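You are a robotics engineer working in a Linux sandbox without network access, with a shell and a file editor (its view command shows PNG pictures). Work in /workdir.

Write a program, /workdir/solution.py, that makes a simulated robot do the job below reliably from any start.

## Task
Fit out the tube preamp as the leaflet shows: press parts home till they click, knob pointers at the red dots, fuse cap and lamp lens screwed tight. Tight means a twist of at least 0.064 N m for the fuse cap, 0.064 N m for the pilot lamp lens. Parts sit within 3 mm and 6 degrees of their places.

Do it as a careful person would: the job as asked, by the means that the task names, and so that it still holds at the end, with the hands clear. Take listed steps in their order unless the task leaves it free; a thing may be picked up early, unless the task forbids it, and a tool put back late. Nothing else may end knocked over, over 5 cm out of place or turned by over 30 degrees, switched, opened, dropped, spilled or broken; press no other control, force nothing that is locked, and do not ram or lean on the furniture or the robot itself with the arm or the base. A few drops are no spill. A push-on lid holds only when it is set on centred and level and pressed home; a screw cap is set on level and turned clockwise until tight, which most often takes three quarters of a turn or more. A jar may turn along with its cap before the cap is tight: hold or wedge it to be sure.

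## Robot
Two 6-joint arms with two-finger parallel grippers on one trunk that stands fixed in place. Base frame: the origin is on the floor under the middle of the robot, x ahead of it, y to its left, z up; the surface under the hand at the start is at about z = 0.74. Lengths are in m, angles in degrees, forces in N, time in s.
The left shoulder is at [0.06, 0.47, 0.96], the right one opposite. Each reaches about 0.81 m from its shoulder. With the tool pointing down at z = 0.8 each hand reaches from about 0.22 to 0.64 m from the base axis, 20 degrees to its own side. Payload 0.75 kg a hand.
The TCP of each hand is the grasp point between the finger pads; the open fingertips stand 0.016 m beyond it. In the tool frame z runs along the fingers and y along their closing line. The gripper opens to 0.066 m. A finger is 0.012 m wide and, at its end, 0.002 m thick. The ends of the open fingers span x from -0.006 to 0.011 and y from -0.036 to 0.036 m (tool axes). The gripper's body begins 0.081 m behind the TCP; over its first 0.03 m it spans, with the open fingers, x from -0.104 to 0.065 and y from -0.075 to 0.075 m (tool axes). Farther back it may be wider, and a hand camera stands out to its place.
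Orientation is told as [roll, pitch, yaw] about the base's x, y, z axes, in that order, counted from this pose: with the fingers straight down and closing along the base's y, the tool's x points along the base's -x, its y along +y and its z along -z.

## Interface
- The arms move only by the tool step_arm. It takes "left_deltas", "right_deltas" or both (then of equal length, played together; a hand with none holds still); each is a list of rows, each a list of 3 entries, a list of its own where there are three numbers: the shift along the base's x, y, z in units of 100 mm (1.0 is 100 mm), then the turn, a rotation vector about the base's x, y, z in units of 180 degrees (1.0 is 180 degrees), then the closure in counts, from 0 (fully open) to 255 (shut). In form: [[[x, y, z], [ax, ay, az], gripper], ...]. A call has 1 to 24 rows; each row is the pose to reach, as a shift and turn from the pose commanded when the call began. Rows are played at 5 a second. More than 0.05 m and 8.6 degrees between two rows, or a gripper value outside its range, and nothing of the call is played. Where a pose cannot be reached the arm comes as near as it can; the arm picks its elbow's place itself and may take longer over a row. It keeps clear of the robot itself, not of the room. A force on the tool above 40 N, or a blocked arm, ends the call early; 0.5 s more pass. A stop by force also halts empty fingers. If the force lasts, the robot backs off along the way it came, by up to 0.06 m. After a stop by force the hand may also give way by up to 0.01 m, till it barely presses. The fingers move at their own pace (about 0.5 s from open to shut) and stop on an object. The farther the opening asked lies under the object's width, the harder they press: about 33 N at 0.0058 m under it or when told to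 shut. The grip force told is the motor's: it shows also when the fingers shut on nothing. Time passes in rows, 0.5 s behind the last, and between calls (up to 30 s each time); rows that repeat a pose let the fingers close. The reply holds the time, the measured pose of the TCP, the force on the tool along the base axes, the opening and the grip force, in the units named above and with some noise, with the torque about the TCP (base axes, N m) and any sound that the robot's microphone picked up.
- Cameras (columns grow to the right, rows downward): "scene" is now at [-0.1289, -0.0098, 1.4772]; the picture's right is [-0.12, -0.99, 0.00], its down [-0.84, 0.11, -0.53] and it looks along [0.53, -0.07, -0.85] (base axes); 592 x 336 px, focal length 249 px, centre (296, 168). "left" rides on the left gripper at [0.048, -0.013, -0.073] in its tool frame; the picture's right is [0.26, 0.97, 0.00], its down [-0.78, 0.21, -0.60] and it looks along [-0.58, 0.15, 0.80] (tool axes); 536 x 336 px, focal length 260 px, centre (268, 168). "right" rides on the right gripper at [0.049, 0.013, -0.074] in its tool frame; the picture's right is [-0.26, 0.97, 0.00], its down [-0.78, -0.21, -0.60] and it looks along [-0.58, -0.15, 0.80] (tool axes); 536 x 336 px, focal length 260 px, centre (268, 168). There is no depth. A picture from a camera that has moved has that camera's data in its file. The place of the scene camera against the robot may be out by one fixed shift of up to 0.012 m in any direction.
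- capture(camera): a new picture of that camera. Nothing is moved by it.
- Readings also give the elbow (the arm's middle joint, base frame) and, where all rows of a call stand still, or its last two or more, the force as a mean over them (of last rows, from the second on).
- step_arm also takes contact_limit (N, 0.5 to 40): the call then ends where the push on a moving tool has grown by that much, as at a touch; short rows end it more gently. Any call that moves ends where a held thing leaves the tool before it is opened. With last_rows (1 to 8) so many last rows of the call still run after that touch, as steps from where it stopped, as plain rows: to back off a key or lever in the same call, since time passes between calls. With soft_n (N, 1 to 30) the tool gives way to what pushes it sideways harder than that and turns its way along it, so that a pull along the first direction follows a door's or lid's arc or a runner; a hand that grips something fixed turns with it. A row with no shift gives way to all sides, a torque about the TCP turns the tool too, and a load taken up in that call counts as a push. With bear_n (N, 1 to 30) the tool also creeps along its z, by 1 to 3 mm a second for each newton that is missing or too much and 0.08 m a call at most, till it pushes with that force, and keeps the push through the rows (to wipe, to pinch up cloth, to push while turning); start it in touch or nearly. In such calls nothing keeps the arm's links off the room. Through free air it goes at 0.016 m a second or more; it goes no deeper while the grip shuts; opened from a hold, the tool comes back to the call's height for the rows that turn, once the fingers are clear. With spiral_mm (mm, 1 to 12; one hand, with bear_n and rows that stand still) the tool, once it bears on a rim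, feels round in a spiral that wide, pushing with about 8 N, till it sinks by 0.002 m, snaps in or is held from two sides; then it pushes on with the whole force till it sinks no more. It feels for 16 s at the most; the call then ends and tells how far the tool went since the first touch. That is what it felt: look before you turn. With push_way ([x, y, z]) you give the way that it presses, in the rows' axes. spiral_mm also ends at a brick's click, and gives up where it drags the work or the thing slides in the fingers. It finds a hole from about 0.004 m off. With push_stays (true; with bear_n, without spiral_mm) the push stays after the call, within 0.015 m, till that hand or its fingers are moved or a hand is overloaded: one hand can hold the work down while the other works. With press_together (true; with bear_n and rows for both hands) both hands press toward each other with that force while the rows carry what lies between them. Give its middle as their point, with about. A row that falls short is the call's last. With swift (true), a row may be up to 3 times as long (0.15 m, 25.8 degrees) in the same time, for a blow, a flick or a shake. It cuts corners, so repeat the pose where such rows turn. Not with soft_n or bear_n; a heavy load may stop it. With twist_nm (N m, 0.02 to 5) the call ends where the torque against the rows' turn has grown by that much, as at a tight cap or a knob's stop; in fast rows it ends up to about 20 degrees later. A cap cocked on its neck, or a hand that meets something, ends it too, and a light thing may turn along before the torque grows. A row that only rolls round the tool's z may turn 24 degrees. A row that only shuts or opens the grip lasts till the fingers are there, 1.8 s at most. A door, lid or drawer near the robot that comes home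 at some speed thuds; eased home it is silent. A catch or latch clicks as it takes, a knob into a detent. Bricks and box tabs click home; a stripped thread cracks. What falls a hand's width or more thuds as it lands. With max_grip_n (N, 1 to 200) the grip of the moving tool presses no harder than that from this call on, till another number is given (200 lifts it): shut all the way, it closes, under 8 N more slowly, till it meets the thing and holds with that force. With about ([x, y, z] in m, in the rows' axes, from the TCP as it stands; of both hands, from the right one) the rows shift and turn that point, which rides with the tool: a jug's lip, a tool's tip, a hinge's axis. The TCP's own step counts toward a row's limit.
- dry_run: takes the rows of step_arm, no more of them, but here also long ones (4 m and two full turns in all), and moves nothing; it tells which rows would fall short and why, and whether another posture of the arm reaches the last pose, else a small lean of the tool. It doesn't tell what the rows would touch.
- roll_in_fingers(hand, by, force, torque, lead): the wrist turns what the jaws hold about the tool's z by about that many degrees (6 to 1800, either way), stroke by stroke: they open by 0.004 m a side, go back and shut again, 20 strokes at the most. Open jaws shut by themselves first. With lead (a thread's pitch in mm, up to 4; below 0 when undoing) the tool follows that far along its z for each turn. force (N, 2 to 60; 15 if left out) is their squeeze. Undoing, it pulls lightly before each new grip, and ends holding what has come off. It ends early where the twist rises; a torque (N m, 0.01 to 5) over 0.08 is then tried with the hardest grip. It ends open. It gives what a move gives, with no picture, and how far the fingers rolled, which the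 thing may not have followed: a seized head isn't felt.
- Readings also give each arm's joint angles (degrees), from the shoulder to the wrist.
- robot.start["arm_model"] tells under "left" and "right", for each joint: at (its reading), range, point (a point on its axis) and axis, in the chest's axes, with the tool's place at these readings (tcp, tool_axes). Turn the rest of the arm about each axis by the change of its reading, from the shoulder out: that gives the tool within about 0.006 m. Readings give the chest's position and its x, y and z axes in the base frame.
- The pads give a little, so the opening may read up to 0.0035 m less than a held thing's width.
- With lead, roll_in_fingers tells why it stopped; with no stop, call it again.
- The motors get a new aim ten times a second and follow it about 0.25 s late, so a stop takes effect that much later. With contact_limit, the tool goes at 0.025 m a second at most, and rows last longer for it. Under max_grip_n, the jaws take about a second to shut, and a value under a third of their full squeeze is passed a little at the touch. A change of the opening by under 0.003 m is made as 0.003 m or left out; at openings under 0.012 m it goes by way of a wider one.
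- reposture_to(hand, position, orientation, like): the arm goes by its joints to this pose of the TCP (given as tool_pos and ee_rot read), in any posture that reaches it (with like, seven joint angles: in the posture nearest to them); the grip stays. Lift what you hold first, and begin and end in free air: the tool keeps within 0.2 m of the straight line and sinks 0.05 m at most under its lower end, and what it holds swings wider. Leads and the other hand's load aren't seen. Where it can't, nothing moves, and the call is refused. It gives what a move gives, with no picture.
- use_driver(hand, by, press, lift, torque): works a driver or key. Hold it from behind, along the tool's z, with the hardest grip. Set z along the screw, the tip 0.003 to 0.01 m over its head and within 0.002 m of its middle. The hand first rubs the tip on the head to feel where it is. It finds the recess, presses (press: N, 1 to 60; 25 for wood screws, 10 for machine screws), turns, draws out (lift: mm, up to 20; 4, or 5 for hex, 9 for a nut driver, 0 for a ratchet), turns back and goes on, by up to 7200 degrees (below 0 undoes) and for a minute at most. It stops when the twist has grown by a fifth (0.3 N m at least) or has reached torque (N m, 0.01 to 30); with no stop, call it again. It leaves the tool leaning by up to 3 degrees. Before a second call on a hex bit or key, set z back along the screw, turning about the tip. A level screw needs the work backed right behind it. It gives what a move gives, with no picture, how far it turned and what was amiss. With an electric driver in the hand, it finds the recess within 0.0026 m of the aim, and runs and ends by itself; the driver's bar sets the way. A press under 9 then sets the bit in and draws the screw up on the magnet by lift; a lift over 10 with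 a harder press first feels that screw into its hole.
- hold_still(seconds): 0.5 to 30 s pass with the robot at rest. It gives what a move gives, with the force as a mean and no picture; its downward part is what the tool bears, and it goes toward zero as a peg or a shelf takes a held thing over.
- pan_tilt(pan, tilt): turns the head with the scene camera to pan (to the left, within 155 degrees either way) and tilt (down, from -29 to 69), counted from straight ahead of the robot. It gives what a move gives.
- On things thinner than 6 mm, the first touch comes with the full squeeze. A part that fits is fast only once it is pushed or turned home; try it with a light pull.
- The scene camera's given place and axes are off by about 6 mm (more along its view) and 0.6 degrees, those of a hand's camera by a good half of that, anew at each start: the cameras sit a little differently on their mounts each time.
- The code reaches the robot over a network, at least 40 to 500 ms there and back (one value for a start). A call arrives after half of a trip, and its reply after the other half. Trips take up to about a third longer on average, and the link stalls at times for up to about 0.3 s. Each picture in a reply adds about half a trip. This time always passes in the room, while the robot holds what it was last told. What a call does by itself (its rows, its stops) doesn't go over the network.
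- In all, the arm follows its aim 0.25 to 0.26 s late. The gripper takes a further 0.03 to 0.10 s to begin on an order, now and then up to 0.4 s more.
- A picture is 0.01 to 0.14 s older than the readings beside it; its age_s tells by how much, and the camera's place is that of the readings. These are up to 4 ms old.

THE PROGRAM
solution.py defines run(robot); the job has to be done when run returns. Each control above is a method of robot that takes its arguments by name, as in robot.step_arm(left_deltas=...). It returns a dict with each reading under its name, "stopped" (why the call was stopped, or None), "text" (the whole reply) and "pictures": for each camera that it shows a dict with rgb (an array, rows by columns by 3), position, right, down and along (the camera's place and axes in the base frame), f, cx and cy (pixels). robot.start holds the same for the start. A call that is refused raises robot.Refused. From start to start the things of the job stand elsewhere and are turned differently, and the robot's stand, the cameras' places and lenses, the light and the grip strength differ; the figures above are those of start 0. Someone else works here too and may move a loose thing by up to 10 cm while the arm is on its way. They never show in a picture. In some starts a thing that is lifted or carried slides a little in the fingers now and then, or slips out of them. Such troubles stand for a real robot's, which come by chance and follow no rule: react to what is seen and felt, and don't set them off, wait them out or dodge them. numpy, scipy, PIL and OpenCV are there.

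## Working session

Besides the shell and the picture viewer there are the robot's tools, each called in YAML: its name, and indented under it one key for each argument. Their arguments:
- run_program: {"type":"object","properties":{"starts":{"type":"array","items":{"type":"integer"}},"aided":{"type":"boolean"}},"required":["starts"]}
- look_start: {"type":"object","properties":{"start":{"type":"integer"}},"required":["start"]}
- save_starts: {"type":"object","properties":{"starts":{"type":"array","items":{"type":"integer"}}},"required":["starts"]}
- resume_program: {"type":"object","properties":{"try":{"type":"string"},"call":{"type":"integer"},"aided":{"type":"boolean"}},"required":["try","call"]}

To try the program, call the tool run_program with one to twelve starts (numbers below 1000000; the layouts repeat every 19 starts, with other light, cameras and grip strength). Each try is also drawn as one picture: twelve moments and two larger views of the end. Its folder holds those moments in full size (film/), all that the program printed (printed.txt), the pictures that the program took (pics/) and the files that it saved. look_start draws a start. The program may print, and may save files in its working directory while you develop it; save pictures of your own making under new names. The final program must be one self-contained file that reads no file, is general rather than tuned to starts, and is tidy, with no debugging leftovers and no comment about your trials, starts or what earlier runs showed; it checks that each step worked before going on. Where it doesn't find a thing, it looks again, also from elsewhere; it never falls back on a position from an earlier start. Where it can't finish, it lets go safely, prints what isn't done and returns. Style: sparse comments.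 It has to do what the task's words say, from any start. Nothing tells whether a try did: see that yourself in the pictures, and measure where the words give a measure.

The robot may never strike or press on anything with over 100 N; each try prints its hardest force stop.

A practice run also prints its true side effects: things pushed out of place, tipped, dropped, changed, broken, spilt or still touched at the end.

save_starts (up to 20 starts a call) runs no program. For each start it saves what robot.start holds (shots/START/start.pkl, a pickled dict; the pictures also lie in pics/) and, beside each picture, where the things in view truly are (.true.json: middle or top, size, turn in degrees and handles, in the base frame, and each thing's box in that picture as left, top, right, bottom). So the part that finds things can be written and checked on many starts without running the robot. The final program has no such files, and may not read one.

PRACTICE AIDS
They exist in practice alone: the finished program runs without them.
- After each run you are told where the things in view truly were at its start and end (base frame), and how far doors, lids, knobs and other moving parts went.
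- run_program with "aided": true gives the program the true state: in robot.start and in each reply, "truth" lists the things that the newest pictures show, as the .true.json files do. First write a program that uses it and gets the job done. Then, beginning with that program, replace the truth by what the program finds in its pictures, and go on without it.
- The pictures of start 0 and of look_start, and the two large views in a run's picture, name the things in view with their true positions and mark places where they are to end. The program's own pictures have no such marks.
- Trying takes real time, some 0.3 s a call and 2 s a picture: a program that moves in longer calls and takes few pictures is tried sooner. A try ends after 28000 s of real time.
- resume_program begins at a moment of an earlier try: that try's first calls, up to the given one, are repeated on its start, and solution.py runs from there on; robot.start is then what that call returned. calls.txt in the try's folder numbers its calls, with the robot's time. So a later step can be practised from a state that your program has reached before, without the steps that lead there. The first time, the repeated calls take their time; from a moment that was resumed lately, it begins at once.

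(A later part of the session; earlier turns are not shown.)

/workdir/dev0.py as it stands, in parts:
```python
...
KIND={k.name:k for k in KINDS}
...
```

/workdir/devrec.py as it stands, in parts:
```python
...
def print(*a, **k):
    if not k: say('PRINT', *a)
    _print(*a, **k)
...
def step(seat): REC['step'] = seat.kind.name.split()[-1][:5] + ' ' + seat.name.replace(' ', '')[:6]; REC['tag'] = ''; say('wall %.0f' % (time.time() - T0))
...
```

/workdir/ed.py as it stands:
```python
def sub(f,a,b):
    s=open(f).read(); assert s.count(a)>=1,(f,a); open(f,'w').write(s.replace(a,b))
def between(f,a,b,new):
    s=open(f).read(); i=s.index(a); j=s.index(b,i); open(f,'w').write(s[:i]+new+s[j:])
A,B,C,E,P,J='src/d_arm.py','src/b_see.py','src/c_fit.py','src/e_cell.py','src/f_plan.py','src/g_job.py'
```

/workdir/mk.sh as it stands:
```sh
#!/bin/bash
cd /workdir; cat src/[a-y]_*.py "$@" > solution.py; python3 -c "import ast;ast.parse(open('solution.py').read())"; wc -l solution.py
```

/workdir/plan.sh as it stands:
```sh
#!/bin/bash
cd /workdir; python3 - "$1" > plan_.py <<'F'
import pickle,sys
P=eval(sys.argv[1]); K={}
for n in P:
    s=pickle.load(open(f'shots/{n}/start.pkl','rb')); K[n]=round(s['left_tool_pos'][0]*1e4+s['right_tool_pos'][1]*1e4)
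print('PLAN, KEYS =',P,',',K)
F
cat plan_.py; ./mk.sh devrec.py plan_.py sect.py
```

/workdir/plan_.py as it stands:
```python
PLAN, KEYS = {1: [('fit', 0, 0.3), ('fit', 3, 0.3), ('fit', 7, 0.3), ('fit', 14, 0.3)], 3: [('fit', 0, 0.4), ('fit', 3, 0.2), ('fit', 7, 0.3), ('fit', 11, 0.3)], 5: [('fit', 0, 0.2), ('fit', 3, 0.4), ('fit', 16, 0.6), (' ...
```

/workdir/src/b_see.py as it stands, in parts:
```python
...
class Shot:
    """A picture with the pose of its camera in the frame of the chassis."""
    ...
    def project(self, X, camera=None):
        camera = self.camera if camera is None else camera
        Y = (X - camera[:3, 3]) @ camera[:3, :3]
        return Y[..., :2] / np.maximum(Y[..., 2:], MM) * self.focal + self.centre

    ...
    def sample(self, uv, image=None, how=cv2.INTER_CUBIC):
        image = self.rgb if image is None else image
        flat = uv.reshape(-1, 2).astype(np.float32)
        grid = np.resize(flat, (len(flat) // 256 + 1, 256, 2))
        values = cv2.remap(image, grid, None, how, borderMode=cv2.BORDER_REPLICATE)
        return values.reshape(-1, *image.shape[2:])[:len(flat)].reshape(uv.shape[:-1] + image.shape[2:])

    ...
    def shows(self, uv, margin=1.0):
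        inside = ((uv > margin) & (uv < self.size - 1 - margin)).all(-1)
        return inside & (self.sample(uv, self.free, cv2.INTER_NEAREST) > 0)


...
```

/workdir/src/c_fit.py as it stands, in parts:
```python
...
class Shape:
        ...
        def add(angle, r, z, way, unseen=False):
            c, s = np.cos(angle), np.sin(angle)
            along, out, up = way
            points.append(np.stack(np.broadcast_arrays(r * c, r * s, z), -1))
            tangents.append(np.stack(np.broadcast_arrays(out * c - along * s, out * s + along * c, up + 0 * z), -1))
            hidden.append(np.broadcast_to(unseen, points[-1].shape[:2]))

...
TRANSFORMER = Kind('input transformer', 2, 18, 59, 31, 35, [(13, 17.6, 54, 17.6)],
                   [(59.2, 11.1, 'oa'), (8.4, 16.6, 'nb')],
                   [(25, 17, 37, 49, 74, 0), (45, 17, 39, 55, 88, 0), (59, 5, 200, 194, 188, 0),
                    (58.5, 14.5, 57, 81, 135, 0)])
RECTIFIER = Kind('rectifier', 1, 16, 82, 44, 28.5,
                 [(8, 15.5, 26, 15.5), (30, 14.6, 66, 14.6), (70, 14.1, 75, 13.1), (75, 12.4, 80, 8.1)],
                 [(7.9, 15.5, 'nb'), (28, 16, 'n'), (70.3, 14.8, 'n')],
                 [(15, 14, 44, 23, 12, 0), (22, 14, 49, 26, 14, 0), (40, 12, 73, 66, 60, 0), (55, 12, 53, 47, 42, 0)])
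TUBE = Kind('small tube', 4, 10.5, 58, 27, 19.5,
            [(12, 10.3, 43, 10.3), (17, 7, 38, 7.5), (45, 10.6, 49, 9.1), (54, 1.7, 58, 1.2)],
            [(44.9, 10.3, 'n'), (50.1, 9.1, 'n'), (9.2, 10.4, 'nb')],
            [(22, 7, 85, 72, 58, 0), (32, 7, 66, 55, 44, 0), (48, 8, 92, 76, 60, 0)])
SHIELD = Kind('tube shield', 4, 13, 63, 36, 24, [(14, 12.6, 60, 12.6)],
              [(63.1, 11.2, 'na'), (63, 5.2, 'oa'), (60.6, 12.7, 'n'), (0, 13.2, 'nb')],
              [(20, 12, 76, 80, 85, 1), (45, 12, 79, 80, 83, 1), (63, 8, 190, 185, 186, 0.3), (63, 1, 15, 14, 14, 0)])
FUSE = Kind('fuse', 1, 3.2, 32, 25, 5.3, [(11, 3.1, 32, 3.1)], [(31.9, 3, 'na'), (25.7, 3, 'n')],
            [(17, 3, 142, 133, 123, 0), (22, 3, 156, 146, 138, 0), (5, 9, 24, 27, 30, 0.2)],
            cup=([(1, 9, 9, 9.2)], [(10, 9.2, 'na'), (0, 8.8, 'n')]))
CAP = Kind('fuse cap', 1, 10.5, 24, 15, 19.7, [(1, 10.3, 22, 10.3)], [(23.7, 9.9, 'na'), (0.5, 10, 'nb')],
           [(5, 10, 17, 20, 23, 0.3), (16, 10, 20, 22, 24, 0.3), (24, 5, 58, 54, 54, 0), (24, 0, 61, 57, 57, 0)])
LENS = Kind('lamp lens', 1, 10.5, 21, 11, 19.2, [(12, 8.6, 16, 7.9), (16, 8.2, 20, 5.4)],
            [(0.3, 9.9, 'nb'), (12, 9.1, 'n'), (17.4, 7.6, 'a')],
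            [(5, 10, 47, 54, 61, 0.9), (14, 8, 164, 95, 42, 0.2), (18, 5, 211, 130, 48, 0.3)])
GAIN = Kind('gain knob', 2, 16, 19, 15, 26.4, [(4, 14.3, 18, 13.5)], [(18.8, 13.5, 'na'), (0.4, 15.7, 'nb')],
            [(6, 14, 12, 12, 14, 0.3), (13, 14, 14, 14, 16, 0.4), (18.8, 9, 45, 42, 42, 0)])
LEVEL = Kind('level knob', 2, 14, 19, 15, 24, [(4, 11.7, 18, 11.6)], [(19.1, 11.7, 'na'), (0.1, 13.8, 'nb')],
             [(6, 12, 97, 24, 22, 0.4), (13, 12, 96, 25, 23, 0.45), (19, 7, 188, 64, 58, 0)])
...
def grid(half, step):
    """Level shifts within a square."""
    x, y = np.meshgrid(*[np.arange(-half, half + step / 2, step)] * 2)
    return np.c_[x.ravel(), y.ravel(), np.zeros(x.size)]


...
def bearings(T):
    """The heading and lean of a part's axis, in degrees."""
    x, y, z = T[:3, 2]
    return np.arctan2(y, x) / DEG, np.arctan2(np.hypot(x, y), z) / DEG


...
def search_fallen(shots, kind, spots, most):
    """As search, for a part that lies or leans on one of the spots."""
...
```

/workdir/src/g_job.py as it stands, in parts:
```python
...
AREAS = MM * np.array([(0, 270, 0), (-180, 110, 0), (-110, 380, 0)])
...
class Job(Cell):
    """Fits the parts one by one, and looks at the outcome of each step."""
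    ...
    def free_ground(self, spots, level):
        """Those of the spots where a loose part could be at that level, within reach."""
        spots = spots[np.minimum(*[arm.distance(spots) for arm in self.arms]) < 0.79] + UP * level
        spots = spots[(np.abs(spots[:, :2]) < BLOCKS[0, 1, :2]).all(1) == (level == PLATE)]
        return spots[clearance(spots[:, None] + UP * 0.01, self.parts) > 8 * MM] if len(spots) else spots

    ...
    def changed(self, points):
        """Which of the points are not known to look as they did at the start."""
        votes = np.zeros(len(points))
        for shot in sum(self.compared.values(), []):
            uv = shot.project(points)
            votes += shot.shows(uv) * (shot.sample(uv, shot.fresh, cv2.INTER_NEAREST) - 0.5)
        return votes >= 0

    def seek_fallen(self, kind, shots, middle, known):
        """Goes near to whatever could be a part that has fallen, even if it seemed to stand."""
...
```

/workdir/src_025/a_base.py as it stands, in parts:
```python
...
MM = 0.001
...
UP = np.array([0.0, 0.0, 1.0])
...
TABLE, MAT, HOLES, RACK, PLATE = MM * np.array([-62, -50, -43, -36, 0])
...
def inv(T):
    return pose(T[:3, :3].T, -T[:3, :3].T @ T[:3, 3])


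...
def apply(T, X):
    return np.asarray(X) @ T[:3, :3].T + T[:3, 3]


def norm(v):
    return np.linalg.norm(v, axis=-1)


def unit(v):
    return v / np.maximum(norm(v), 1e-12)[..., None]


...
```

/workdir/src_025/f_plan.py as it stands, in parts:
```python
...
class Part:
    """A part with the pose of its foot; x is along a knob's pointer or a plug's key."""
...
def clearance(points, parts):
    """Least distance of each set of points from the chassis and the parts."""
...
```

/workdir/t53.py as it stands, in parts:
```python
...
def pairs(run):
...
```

```bash
cd /workdir && for f in a_base b_see c_fit f_plan; do diff src_022/$f.py src/$f.py; done; cat t53.py t54.py
```

```text
2a3
> from copy import copy
15c15
<         self.blurs = {}
---
>         self.blurs, self.fresh = {}, None
48a49,59
> 
>     def compare(self, earlier):
>         """Notes how far each pixel has changed since a picture from the same place, and gives the shot."""
>         pixels = np.indices(self.size).T
>         uv = earlier.project(self.ground(pixels.reshape(-1, 2), MAT)).reshape(pixels.shape)
>         now, then = np.log(self.blurred(1.0) + 15), np.log(earlier.sample(uv, earlier.blurred(1.0)).clip(0) + 15)
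>         now -= np.median(now - then, (0, 1))
>         near = np.ones((5, 5), np.uint8)
>         change = np.maximum(now - cv2.dilate(then, near), cv2.erode(then, near) - now).max(2)
>         self.fresh = np.float32(np.clip((change - 0.05) / 0.15, 0, 1))
>         return self
8c8,9
<     Walls are (z0, r0, z1, r1); rims are (z, r, halves) with 'n' for the near half, 'f' for the far one.
---
>     Walls are (z0, r0, z1, r1); rims are (z, r, halves). Of a rim, 'n' is the near half; the far half is 'a' if it
>     shows from above and 'b' if from below; 'o' is a near half that shows from above only.
16c17
<         """Points and tangents, in short runs, for each place of the camera in the solid's frame."""
---
>         """Points and tangents, in short runs, and which runs are hidden, for each place of the camera."""
18c19
<         points, tangents = [], []
---
>         points, tangents, hidden = [], [], []
20c21
<         def add(angle, r, z, *way):
---
>         def add(angle, r, z, way, unseen=False):
24a26
>             hidden.append(np.broadcast_to(unseen, points[-1].shape[:2]))
33c35
<                 add(bearing + side * half, r0 + t * (r1 - r0), z0 + t * (z1 - z0), 0, slope, 1)
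---
>                 add(bearing + side * half, r0 + t * (r1 - r0), z0 + t * (z1 - z0), (0, slope, 1))
36,38c38,40
<             for letter, angles in (('n', 0.9 * half * t), ('f', np.pi + (np.pi - half) * t)):
<                 if letter in halves:
<                     add(bearing + angles, r * MM, z * MM, 1, 0, 0)
---
>             for letter in halves:
>                 angles = 0.9 * half * t if letter in 'no' else np.pi + (np.pi - half) * t
>                 add(bearing + angles, r * MM, z * MM, (1, 0, 0), (letter != 'n') & ((height > z * MM) == (letter == 'b')))
40c42,43
<         return np.concatenate(points, 1).reshape(shape), np.concatenate(tangents, 1).reshape(shape)
---
>         return (np.concatenate(points, 1).reshape(shape), np.concatenate(tangents, 1).reshape(shape),
>                 np.concatenate(hidden, 1)[:, ::self.SAMPLES])
60c63
<         own, tangents = self.lines(np.einsum('hji,hj->hi', R, shot.camera[:3, 3] - p))
---
>         own, tangents, hidden = self.lines(np.einsum('hji,hj->hi', R, shot.camera[:3, 3] - p))
64a68
>         uv[hidden] = -shot.size
106a111
>         self.middle = pose(None, UP * self.height / 2)
107a113,117
>         self.fallen = copy(self)
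> 
>     def lies_as(self, walls, rims, tints):
>         """Gives the kind another look for when it has fallen over."""
>         self.fallen.shape, self.fallen.tints = Shape(walls, rims), np.array(tints, float)
111c121
<                    [(59.2, 11.1, 'nf'), (8.4, 16.6, 'n')],
---
>                    [(59.2, 11.1, 'oa'), (8.4, 16.6, 'nb')],
116c126
<                  [(7.9, 15.5, 'n'), (28, 16, 'n'), (70.3, 14.8, 'n')],
---
>                  [(7.9, 15.5, 'nb'), (28, 16, 'n'), (70.3, 14.8, 'n')],
120c130
<             [(44.9, 10.3, 'n'), (50.1, 9.1, 'n'), (9.2, 10.4, 'n')],
---
>             [(44.9, 10.3, 'n'), (50.1, 9.1, 'n'), (9.2, 10.4, 'nb')],
123c133
<               [(63.1, 11.2, 'nf'), (63, 5.2, 'nf'), (60.6, 12.7, 'n'), (0, 13.2, 'n')],
---
>               [(63.1, 11.2, 'na'), (63, 5.2, 'oa'), (60.6, 12.7, 'n'), (0, 13.2, 'nb')],
125c135
< FUSE = Kind('fuse', 1, 3.2, 32, 25, 5.3, [(11, 3.1, 32, 3.1)], [(31.9, 3, 'nf'), (25.7, 3, 'n')],
---
> FUSE = Kind('fuse', 1, 3.2, 32, 25, 5.3, [(11, 3.1, 32, 3.1)], [(31.9, 3, 'na'), (25.7, 3, 'n')],
127,128c137,138
<             cup=([(1, 9, 9, 9.2)], [(10, 9.2, 'nf'), (0, 8.8, 'n')]))
< CAP = Kind('fuse cap', 1, 10.5, 24, 15, 19.7, [(1, 10.3, 22, 10.3)], [(23.7, 9.9, 'nf'), (0.5, 10, 'n')],
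---
>             cup=([(1, 9, 9, 9.2)], [(10, 9.2, 'na'), (0, 8.8, 'n')]))
> CAP = Kind('fuse cap', 1, 10.5, 24, 15, 19.7, [(1, 10.3, 22, 10.3)], [(23.7, 9.9, 'na'), (0.5, 10, 'nb')],
131c141
<             [(0.3, 9.9, 'n'), (12, 9.1, 'n'), (17.4, 7.6, 'f')],
---
>             [(0.3, 9.9, 'nb'), (12, 9.1, 'n'), (17.4, 7.6, 'a')],
133c143
< GAIN = Kind('gain knob', 2, 16, 19, 15, 26.4, [(4, 14.3, 18, 13.5)], [(18.8, 13.5, 'nf'), (0.4, 15.7, 'n')],
---
> GAIN = Kind('gain knob', 2, 16, 19, 15, 26.4, [(4, 14.3, 18, 13.5)], [(18.8, 13.5, 'na'), (0.4, 15.7, 'nb')],
135c145
< LEVEL = Kind('level knob', 2, 14, 19, 15, 24, [(4, 11.7, 18, 11.6)], [(19.1, 11.7, 'nf'), (0.1, 13.8, 'n')],
---
> LEVEL = Kind('level knob', 2, 14, 19, 15, 24, [(4, 11.7, 18, 11.6)], [(19.1, 11.7, 'na'), (0.1, 13.8, 'nb')],
136a147,151
> TUBE.lies_as([(9, 10.3, 44, 10.3), (20, 6.5, 39, 6.5), (45, 10.3, 50, 8.3)],
>              [(8, 10.3, 'n'), (19.5, 8, 'nb'), (40, 8, 'na'), (45, 10.3, 'n')],
>              [(13, 2, 80, 70, 60, 0), (25, 4, 48, 46, 46, 0), (34, 4, 48, 46, 46, 0), (48, 7, 52, 46, 43, 0)])
> FUSE.lies_as([(0, 3.1, 32, 3.1)], [(0, 3, 'nb'), (6.3, 3, 'n'), (25.7, 3, 'n'), (32, 3, 'na')],
>              [(3, 3, 92, 88, 87, 0), (11, 3, 140, 134, 130, 0), (21, 3, 140, 134, 130, 0), (29, 3, 92, 88, 87, 0)])
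147,149c162,165
<     brighter = ratio.mean(2)
<     unlike = (brighter / 0.4) ** 2 + ((ratio - brighter[..., None]) ** 2).sum(2) / 0.13 ** 2
<     seen = shot.shows(uv)
---
>     on_top = kind.tints[:, 0] * MM > kind.height - MM
>     brighter = ratio.mean(2) - 0.6 * np.where(on_top, axis[..., 2] - 1, out[..., 2])
>     unlike = (brighter / 0.4) ** 2 + ratio.var(2) / 0.075 ** 2
>     seen = shot.shows(uv) & (~on_top | ((way * axis).sum(2) > kind.height))
210a227,276
> def upright(T):
>     return T[2, 2] > np.cos(12 * DEG)
> 
> 
> def tipped(heading, lean):
>     """Axes of a part whose top leans toward a heading (degrees)."""
>     return Rotation.from_euler('ZY', [heading, lean], degrees=True).as_matrix()
> 
> 
> def bearings(T):
>     """The heading and lean of a part's axis, in degrees."""
>     x, y, z = T[:3, 2]
>     return np.arctan2(y, x) / DEG, np.arctan2(np.hypot(x, y), z) / DEG
> 
> 
> def jostled(kind, poses, size, many):
>     """The poses and many more that are near them; some are turned end for end."""
>     rng = np.random.default_rng(many)
>     V = size * rng.normal(size=(many, 6)) * [MM, MM, MM, 3 * DEG, 3 * DEG, 0]
>     V[::8, 3] += np.pi
>     return np.r_[poses, rng.choice(poses, many) @ kind.middle @ screws(V) @ inv(kind.middle)]
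> 
> 
> def likeliest(shots, kind, poses, blur, keep):
>     """The best poses of a fallen part, after their likeness. Lying flat counts for more than leaning."""
>     _, lean = bearings(poses.transpose(1, 2, 0))
>     scores = likeness(shots, kind.fallen, poses, blur) - np.interp(lean, (70, 90, 100), (0.04, 0, 0.025))
>     order = np.argsort(-scores)[:keep]
>     return scores[order], poses[order]
> 
> 
> def search_fallen(shots, kind, spots, most):
>     """As search, for a part that lies or leans on one of the spots."""
>     if not len(spots):
>         return []
>     poses = np.concatenate([shifted(pose(tipped(heading, lean)) @ inv(kind.middle), spots + UP * kind.radius)
>                             for heading in range(0, 360, 30) for lean in (30, 90, 120)])
>     _, poses = likeliest(shots, kind, poses, None, 2500 * most)
>     _, poses = likeliest(shots, kind, jostled(kind, poses, 2, 12000 * most), None, 4000 * most)
>     _, poses = likeliest(shots, kind, poses, 2.5, None)
>     found = []
>     while len(found) < most and len(poses):
>         near = norm(((poses - poses[0]) @ kind.middle)[:, :3, 3]) < kind.radius + 0.01
>         best, poses = poses[near][:20], poses[~near]
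>         for size, blur in ((3, 2.0), (2, 2.0), (1.2, 1.5), (0.7, 1.2), (0.4, 1.2)):
>             scores, best = likeliest(shots, kind, jostled(kind, best, size, 500), blur, 12)
>         found.append((scores[0], best[0]))
>     return sorted(found, key=lambda entry: -entry[0])
> 
> 
213c279
<     if kind not in (GAIN, LEVEL):
---
>     if kind not in (GAIN, LEVEL) or T[2, 2] < 0.7:
24a25,28
>     @property
>     def looks(self):
>         return self.kind if upright(self.pose) else self.kind.fallen
> 
58a63,66
> def lying(kind, spot, heading):
>     return pose(tipped(heading, 90), (*spot, TABLE + kind.radius)) @ inv(kind.middle)
> 
> 
111a120,143
> 
> 
> def plan_righting(arm, part, goals, others, setbacks):
>     """The best way to take a fallen part, with the jaws level, and put it at one of the goals; or None."""
>     kind, (heading, lean), hand = part.kind, bearings(part.pose), hand_points(part.kind.width + GAP)
>     pad = apply(part.pose, UP * kind.grip) + UP * max(0.0, 12.5 * MM - kind.radius)
>     unspun, rng, moves = pose(tipped(heading, lean), part.pose[:3, 3]), np.random.default_rng(setbacks), []
> 
>     def merit(T, least_room):
>         floor = TABLE if T[0, 3] < -0.13 and abs(T[1, 3]) < 0.16 else RACK
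>         if -T[2, 2] < np.cos(52 * DEG) or apply(T, hand[hand[:, 2] < -0.04])[:, 2].min() < floor + 4 * MM:
>             return -1000
>         room = clearance(apply(T, hand), others) / MM
>         fit = room > least_room and arm.at_ease(T, 15) and arm.at_ease(raised(T, 0.07), 0)
>         return min(room, 10) - 0.08 * tilt_of(T) + min(setbacks, 2.5) * rng.random() if fit else -1000
> 
>     grasps = [pose(leaning(heading + 180, tilt, roll), pad) @ pose(None, -PAD)
>               for tilt in range(-24, 49, 6) for roll in (0, 180)]
>     for taking, grasp in sorted(((merit(T, -4), T) for T in grasps), key=lambda entry: -entry[0]):
>         if taking > -100 and not moves:
>             puts = [(goal, goal @ inv(unspun) @ grasp) for goal in goals]
>             moves = [Move(merit(put, 1.5), arm, part, grasp, goal, put) for goal, put in puts]
>             moves = [move for move in moves if move.merit > -100]
>     return max(moves, key=lambda move: move.merit, default=None)
from dev0 import *
def pairs(run):
    S=load2(run,lambda i:i['tag']=='stock' or i['step']=='')
    for s in S:
        c=correct_camera(s) if s.tag=='stock' else None
        if c is not None: s.camera=c
    S=[s for s in S if s.tag=='stock']; first=S[:8]; out=[]
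    for k in range(8,len(S)-3):
        for f in (0,4):
            if all(norm((S[k+i].model-first[f+i].model)[:3,3])<.012 for i in range(4)): out.append((S[k:k+4],first[f:f+4]))
    return out
if __name__=='__main__':
  ims=[];lab=[]
  for n,pick in ((3,0),(7,0),(1,-2),(5,2)):
    Ps=pairs(f'025_start{n}'); print(n,[(p[0][0].t,p[0][0].step,p[0][0].side) for p in Ps])
    new,old=Ps[pick]
    for a,b in zip(new[:3],old):
        a.compare(b); im=bgr(a).astype(float); im[...,2]=np.maximum(im[...,2],255*a.fresh); im[...,:2]*=1-.6*a.fresh[...,None]; ims.append(np.uint8(im)); lab.append(f'{n} {a.t}')
  mont(ims,'v/a.png',3,1,lab)
from t53 import *
import types,time,dev0
def say(*a): print('   ',*a)
for n,kind,pick in ((7,RECTIFIER,(0,1)),(3,TUBE,(0,1)),(5,TUBE,(3,4)),(1,TRANSFORMER,(0,))):
    Ps=pairs(f'025_start{n}'); J=Job.__new__(Job); J.compared={}
    for k in pick:
        t=time.time(); new,old=Ps[k]; W=new[0].chassis
        J.arms=[types.SimpleNamespace(distance=lambda p,y=y: norm(apply(W,p)-[.06,y,.96])) for y in (.47,-.47)]
        J.parts=[Part(KIND[a],T,.6) for a,T,_,_ in new[0].parts]
        J.compared[k]=list(map(Shot.compare,new,old)); middle=AREAS[0]*[1,1 if new[0].side=='left' else -1,1]
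        spots = np.concatenate([J.free_ground(middle + grid(0.21, 6 * MM), z) for z in (TABLE, MAT, RACK, PLATE)])
        ok=J.changed(spots+UP*kind.radius)
        F=search_fallen(new,kind,spots[ok],6)
        print(n,kind.name,new[0].side,ok.sum(),len(ok),' '.join('%.2f %s l%.0f %d;'%(s,((T@kind.middle)[:3,3]/MM).round(),bearings(T)[1],J.changed((T@kind.middle)[None,:3,3])[0]) for s,T in F),'%.0fs'%(time.time()-t))
```

```bash
cd /workdir && sed -n 92,212p src/g_job.py
```

```text
    def view(self, target, distance, rise, turn):
        """Looks at a point, from farther off than asked where the hand would have no room."""
        arm, hand = self.arm, hand_points(OPEN)
        heading = arm.heading(target) + turn
        R = leaning(heading, 57 - rise)
        for away in distance + np.arange(0, 0.15, 0.015):
            goal = arm.lifted(pose(R, target - away * leaning(heading, 90 - rise)[:, 2] - R @ arm.mount[:3, 3]), 0)
            if clearance(apply(goal, hand), self.parts) > 12 * MM:
                break
        arm.opening = OPEN
        self.travel(goal)
        return self.look()

    def take_stock(self, arm, middle, hard_to_see=None):
        """Looks at the area round a point from several sides, and notes the loose parts that stand there."""
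        self.use(arm)
        tag('stock')  #dev
        shots = [self.view(middle + MM * np.array(target) * [1, arm.sign, 1], distance * MM, rise, turn)
                 for target, distance, rise, turn in STOCK_VIEWS]
        self.note_stock(shots, middle + MM * np.array([30, 20 * arm.sign, 0]), hard_to_see)
        return shots

    def free_ground(self, spots, level):
        """Those of the spots where a loose part could be at that level, within reach."""
        spots = spots[np.minimum(*[arm.distance(spots) for arm in self.arms]) < 0.79] + UP * level
        spots = spots[(np.abs(spots[:, :2]) < BLOCKS[0, 1, :2]).all(1) == (level == PLATE)]
        return spots[clearance(spots[:, None] + UP * 0.01, self.parts) > 8 * MM] if len(spots) else spots

    def note_stock(self, shots, middle, hard_to_see):
        self.parts = [part for part in self.parts if part.seated or norm((part.pose[:3, 3] - middle)[:2]) > 0.15
                      or likeness(shots, part.looks, shifted(part.pose, grid(3 * MM, MM)), 1.2).max() > 0.25]
        sure = [part.kind for part in self.parts if part.likeness > 0.5]
        wanted, found = {kind: kind.count - sure.count(kind) for kind in KINDS}, []
        for level in (TABLE, MAT, HOLES, PLATE):
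            poses = shifted(np.eye(4), self.free_ground(middle + grid(0.18, 3 * MM), level))
            found += [(score - 0.04 * (level != (HOLES if kind in PINNED else MAT)), kind, T)
                      for kind in KINDS if wanted[kind] and len(poses)
                      for score, T in search(shots, kind, poses, wanted[kind] + 1)]
        for score, kind, T in sorted(found, key=lambda entry: -entry[0]):
            needed = (0.27 if kind is hard_to_see else 0.34) + 0.03 * sum(norm(T[:3, 3] - self.losses) < 0.012)
            if score < needed or clearance(apply(T, [UP * 0.01]), self.parts) < 0.7 * kind.radius:
                continue
            if not self.missing(kind):
                weakest = min((part for part in self.parts if part.kind is kind), key=lambda part: part.likeness)
                if score < weakest.likeness + 0.05:
                    continue
                self.parts.remove(weakest)
                say('replaced', weakest.pose[:3, 3] / MM)  #dev
            for shot in shots:
                T = with_pointer(shot, kind, T)
            self.parts.append(Part(kind, T, score))
            say('found %.2f' % score, kind.name, T[:3, 3] / MM)  #dev

    def look_around(self):
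        self.survey()
        for arm in self.arms:
            self.first_shots[arm] = self.take_stock(arm, AREAS[0] * [1, arm.sign, 1])

    def seek(self, kind):
        """Looks for missing parts: where one was lost, beside the chassis, and farther off."""
        arms = [self.arm, self.other(self.arm)] if self.lost is None else self.nearest_arms(self.lost)
        places = [(arm, area * [1, arm.sign, 1], area[1] == AREAS[0, 1]) for area in AREAS for arm in arms]
        if self.lost is not None:
            places.insert(2 * self.dropped, (arms[0], self.lost * [1, 1, 0], False))
        self.lost = None
        for hard_to_see, (arm, middle, as_at_first) in product((None, kind), places):
            known = list(self.parts)
            shots = self.take_stock(arm, middle, hard_to_see)
            if as_at_first:
                self.compared[arm] = list(map(Shot.compare, shots, self.first_shots[arm]))
            if self.dropped or (hard_to_see and self.missing(kind)):
                self.seek_fallen(kind, shots, middle, known)
            if not self.missing(kind):
                break

    def changed(self, points):
        """Which of the points are not known to look as they did at the start."""
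        votes = np.zeros(len(points))
        for shot in sum(self.compared.values(), []):
            uv = shot.project(points)
            votes += shot.shows(uv) * (shot.sample(uv, shot.fresh, cv2.INTER_NEAREST) - 0.5)
        return votes >= 0

    def seek_fallen(self, kind, shots, middle, known):
        """Goes near to whatever could be a part that has fallen, even if it seemed to stand."""
        places = [part.pose for part in self.parts if part.kind is kind and part not in known]
        self.parts = [part for part in self.parts if part.kind is not kind or part in known]
        spots = np.concatenate([self.free_ground(middle + grid(0.21, 6 * MM), z) for z in (TABLE, MAT, RACK, PLATE)])
        fallen = search_fallen(shots, kind, spots[self.changed(spots + UP * kind.radius)], 6)
        places += [T for score, T in fallen if score > 0.25 and self.changed((T @ kind.middle)[None, :3, 3])]
        places = oracle(self, kind, places, fallen)  #dev
        seen = []
        for point in (apply(T, UP * kind.height / 2) for T in places):
            if self.missing(kind) and all(norm(point - other) > 0.025 for other in seen):
                seen.append(point)
                self.examine(kind, point)

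    def examine(self, kind, point):
        """Looks at a point from near by, and notes the part that stands or lies there."""
        self.use(self.nearest_arms(point)[0])
        tag('examine')  #dev
        shots = [self.view(point, 0.18, rise, turn) for rise, turn in ((70, 0), (55, 55), (55, -55))]
        spots = np.concatenate([self.free_ground(point * [1, 1, 0] + grid(0.021, 3 * MM), level)
                                for level in (TABLE, MAT, HOLES, RACK, PLATE)])
        spots = spots[np.abs(spots[:, 2] - point[2]) < kind.height]
        standing = search(shots, kind, shifted(np.eye(4), spots), 1) if len(spots) else []
        fits = [(score + 0.04, T) for score, T in standing] + search_fallen(shots, kind, spots, 2)
        for score, T in sorted(fits, key=lambda fit: -fit[0]):
            middle = apply(T, [UP * kind.height / 2])
            say('examined %.2f' % score, middle[0] / MM, 'h%.0f l%.0f' % bearings(T), truth_of(self, kind, T))  #dev
            if score > 0.33 and clearance(middle, self.parts) > 4 * MM:
                T = pose(None, T[:3, 3]) if upright(T) else T
                return self.parts.append(Part(kind, with_pointer(shots[0], kind, T), score))

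    def lose(self, part, why):
        self.parts.remove(part)
        self.lost = self.foot if self.load else part.pose[:3, 3]
        self.losses = np.r_[self.losses, [self.lost]]
        self.dropped, self.load = self.dropped or bool(self.load), None
        raise Mishap(f'the {part.kind.name} {why}')
```

```bash
cd /workdir && cp -r src src_027 && python3 - <<'F'
from ed import *
between(J,'    def changed(self, points):','    def seek_fallen','''    def changed(self, points, unseen):
        """Which of the points look other than they did at the start. Those out of sight count as unseen says."""
        votes, views = np.zeros((2, len(points)))
        for shot in sum(self.compared.values(), []):
            uv = shot.project(points)
            rays = unit(shot.camera[:3, 3] - points)[:, None] * np.arange(0.01, 0.13, 0.015)[:, None]
            seen = shot.shows(uv) & (clearance(points[:, None] + rays, self.parts) > 0)
            votes, views = votes + seen * shot.sample(uv, shot.fresh, cv2.INTER_NEAREST), views + seen
        return np.where(views > 0, votes > 0.6 * views, unseen)

''')
F
cat > t54.py <<'F'
from t53 import *
import types,time,dev0
def say(*a): print('   ',*a)
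STEP={'trans':TRANSFORMER,'recti':RECTIFIER,'tube':TUBE,'shiel':SHIELD,'fuse':FUSE,'cap':CAP,'lens':LENS}
for n in (1,3,5,7,9,13):
    Ps=pairs(f'025_start{n}'); J=Job.__new__(Job); J.compared={}; seen=set()
    for k,(new,old) in enumerate(Ps):
        s=new[0]; key=(s.step,s.side)
        if key in seen: continue
        seen.add(key); w=s.step.split()[0]
        kind=STEP.get(w) or (GAIN if 'GAIN' in s.step else LEVEL)
        t=time.time(); W=s.chassis
        J.arms=[types.SimpleNamespace(distance=lambda p,y=y: norm(apply(W,p)-[.06,y,.96])) for y in (.47,-.47)]
        J.parts=[Part(KIND[a],T,.6) for a,T,_,_ in s.parts]
        J.compared[s.side]=list(map(Shot.compare,new,old)); middle=AREAS[0]*[1,1 if s.side=='left' else -1,1]
        spots = np.concatenate([J.free_ground(middle + grid(0.21, 6 * MM), z) for z in (TABLE, MAT, RACK, PLATE)])
        ok=J.changed(spots+UP*kind.radius,False)
        F=search_fallen(new,kind,spots[ok],5)
        true={tuple((apply(inv(x.true),t['centre'])/MM).round()):t['tilt'] for x in new for t in x.truth or [] if t['tilt']>8}
        print(n,s.t,s.step,s.side,ok.sum(),'true',[(tuple(map(int,c)),v) for c,v in true.items()][:3],'\n     ',' '.join('%.2f %s l%.0f %d%s;'%(sc,((T@kind.middle)[:3,3]/MM).round().astype(int),bearings(T)[1],J.changed((T@kind.middle)[None,:3,3],False)[0],'*'*any(norm((T@kind.middle)[:3,3]/MM-c)<15 for c in true)) for sc,T in F),'%.0fs'%(time.time()-t),flush=True)
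F
timeout 570 python3 t54.py
```

```text
1 185.8 trans INPUT2 left 395 true [((-657, 773, -773), 180)] 
      0.19 [ 57 303 -10] l82 1; 0.17 [ 83 315 -47] l89 1; 0.15 [ 89 315 -52] l88 1; 0.13 [ 70 316 -19] l90 1; 0.11 [ 97 285 -36] l90 1; 7s
3 331.8 tube V4 left 549 true [] 
      0.42 [48 70 11] l62 1; 0.38 [ 88 305 -31] l32 1; 0.37 [ 95 304 -41] l31 1; 0.24 [132 108 -22] l90 1; 0.23 [160  95 -42] l90 1; 11s
3 427.2 tube V4 right 47 true [] 
      0.31 [ 169 -199  -39] l90 0; 0.29 [ 169 -214  -51] l114 1; 0.27 [ 185 -189  -45] l91 0; 0.24 [ 200 -262  -52] l90 0; 0.22 [134 -84 -32] l89 1; 9s
5 211.0 trans INPUT2 left 386 true [((-28, 939, -784), 90)] 
      0.20 [ 57 299  -5] l88 1; 0.18 [ 59 304 -12] l90 1; 0.16 [154 323 -34] l90 0; 0.13 [134 314 -11] l90 0; 0.10 [ 92 286 -30] l89 1; 8s
5 575.1 tube V4 left 632 true [((-28, 939, -784), 90)] 
      0.40 [ 93 303 -41] l31 1; 0.34 [ 25 176 -61] l45 1; 0.29 [ 16 189 -30] l37 1; 0.28 [  8 215 -17] l176 1; 0.26 [ 28 227 -22] l90 0; 10s
5 690.0 tube V4 right 0 true [((-28, 939, -784), 90)] 
       1s
7 235.9 recti RECTIF left 543 true [((111, 177, -26), 75)] 
      0.31 [116 155 -29] l58 1; 0.27 [ 95 180 -10] l61 1; 0.27 [143 162 -42] l118 0; 0.25 [151 132 -42] l91 0; 0.25 [129 157 -21] l90 1; 9s
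7 326.2 recti RECTIF right 0 true [((111, 177, -26), 75)] 
       1s
```

```bash
cd /workdir && python3 - <<'F'
from ed import *
sub(J,'self.seek_fallen(kind, shots, middle, known)','self.seek_fallen(kind, shots, middle, known, not as_at_first)')
sub(J,'def seek_fallen(self, kind, shots, middle, known):','def seek_fallen(self, kind, shots, middle, known, unseen):')
sub(J,'''spots[self.changed(spots + UP * kind.radius)], 6)
        places += [T for score, T in fallen if score > 0.25 and self.changed((T @ kind.middle)[None, :3, 3])]''',
'''spots[self.changed(spots + UP * kind.radius, unseen)], 6)
        places += [T for score, T in fallen if score > 0.25 and self.changed((T @ kind.middle)[None, :3, 3], unseen)]''')
sub(J,'if score > 0.33 and clearance(middle, self.parts) > 4 * MM:','if score > 0.33 and clearance(middle, self.parts) > 4 * MM and self.changed(middle, True):')
F
grep -n "def clearance" -A 13 src/f_plan.py; ./plan.sh "{2:[0]}" && timeout 550 python3 tf.py | tail -8
```

```text
72:def clearance(points, parts):
73-    """Least distance of each set of points from the chassis and the parts."""
74-    gaps = [np.maximum(low - points, points - high).max(-1).min(-1) for low, high in BLOCKS]
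75-    posts = [(seat.at(0), seat.radius, seat.entry) for seat in SEATS if seat.radius]
76-    low, high = points.reshape(-1, 3).min(0), points.reshape(-1, 3).max(0)
77-    for T, radius, height in posts + [(part.pose, part.kind.radius, part.kind.height) for part in parts]:
78-        if np.maximum(low - T[:3, 3], T[:3, 3] - high).max() < height + 0.04:
79-            own = (points - T[:3, 3]) @ T[:3, :3]
80-            gaps.append(np.maximum(np.hypot(own[..., 0], own[..., 1]) - radius,
81-                                   np.abs(own[..., 2] - height / 2) - height / 2).min(-1))
82-    return np.min(gaps, 0)
83-
84-
85-def merits(poses, opening, parts):
PLAN, KEYS = {2: [0]} , {2: 4059}
1953 solution.py
end at 712 s
712.3999999999988 294
gap 0.12239729705131881
```

```bash
cd /workdir && ./plan.sh "{0:[('fit',0,.1),('fit',1,.3),('fit',3,.3)], 2:[('fit',0,.05),('fit',1,.5),('fit',7,.3)], 4:[('fit',0,.2),('fit',1,.8),('fit',14,.3)], 6:[('fit',0,.1),('fit',2,.3),('fit',12,.4)], 8:[('fit',0,.15),('fit',1,.3),('fit',13,.3)], 10:[('fit',0,.1),('fit',3,.1),('fit',11,.5)], 12:[('fit',0,.3),('fit',1,.1),('fit',15,.6)], 14:[('fit',0,.05),('fit',4,.6),('fit',8,.7)]}"
```

```text
PLAN, KEYS = {0: [('fit', 0, 0.1), ('fit', 1, 0.3), ('fit', 3, 0.3)], 2: [('fit', 0, 0.05), ('fit', 1, 0.5), ('fit', 7, 0.3)], 4: [('fit', 0, 0.2), ('fit', 1, 0.8), ('fit', 14, 0.3)], 6: [('fit', 0, 0.1), ('fit', 2, 0.3), ('fit', 12, 0.4)], 8: [('fit', 0, 0.15), ('fit', 1, 0.3), ('fit', 13, 0.3)], 10: [('fit', 0, 0.1), ('fit', 3, 0.1), ('fit', 11, 0.5)], 12: [('fit', 0, 0.3), ('fit', 1, 0.1), ('fit', 15, 0.6)], 14: [('fit', 0, 0.05), ('fit', 4, 0.6), ('fit', 8, 0.7)]} , {0: 1995, 2: 4059, 4: -3498, 6: 4251, 8: 2513, 10: -3112, 12: 3119, 14: -3605}
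1953 solution.py
```

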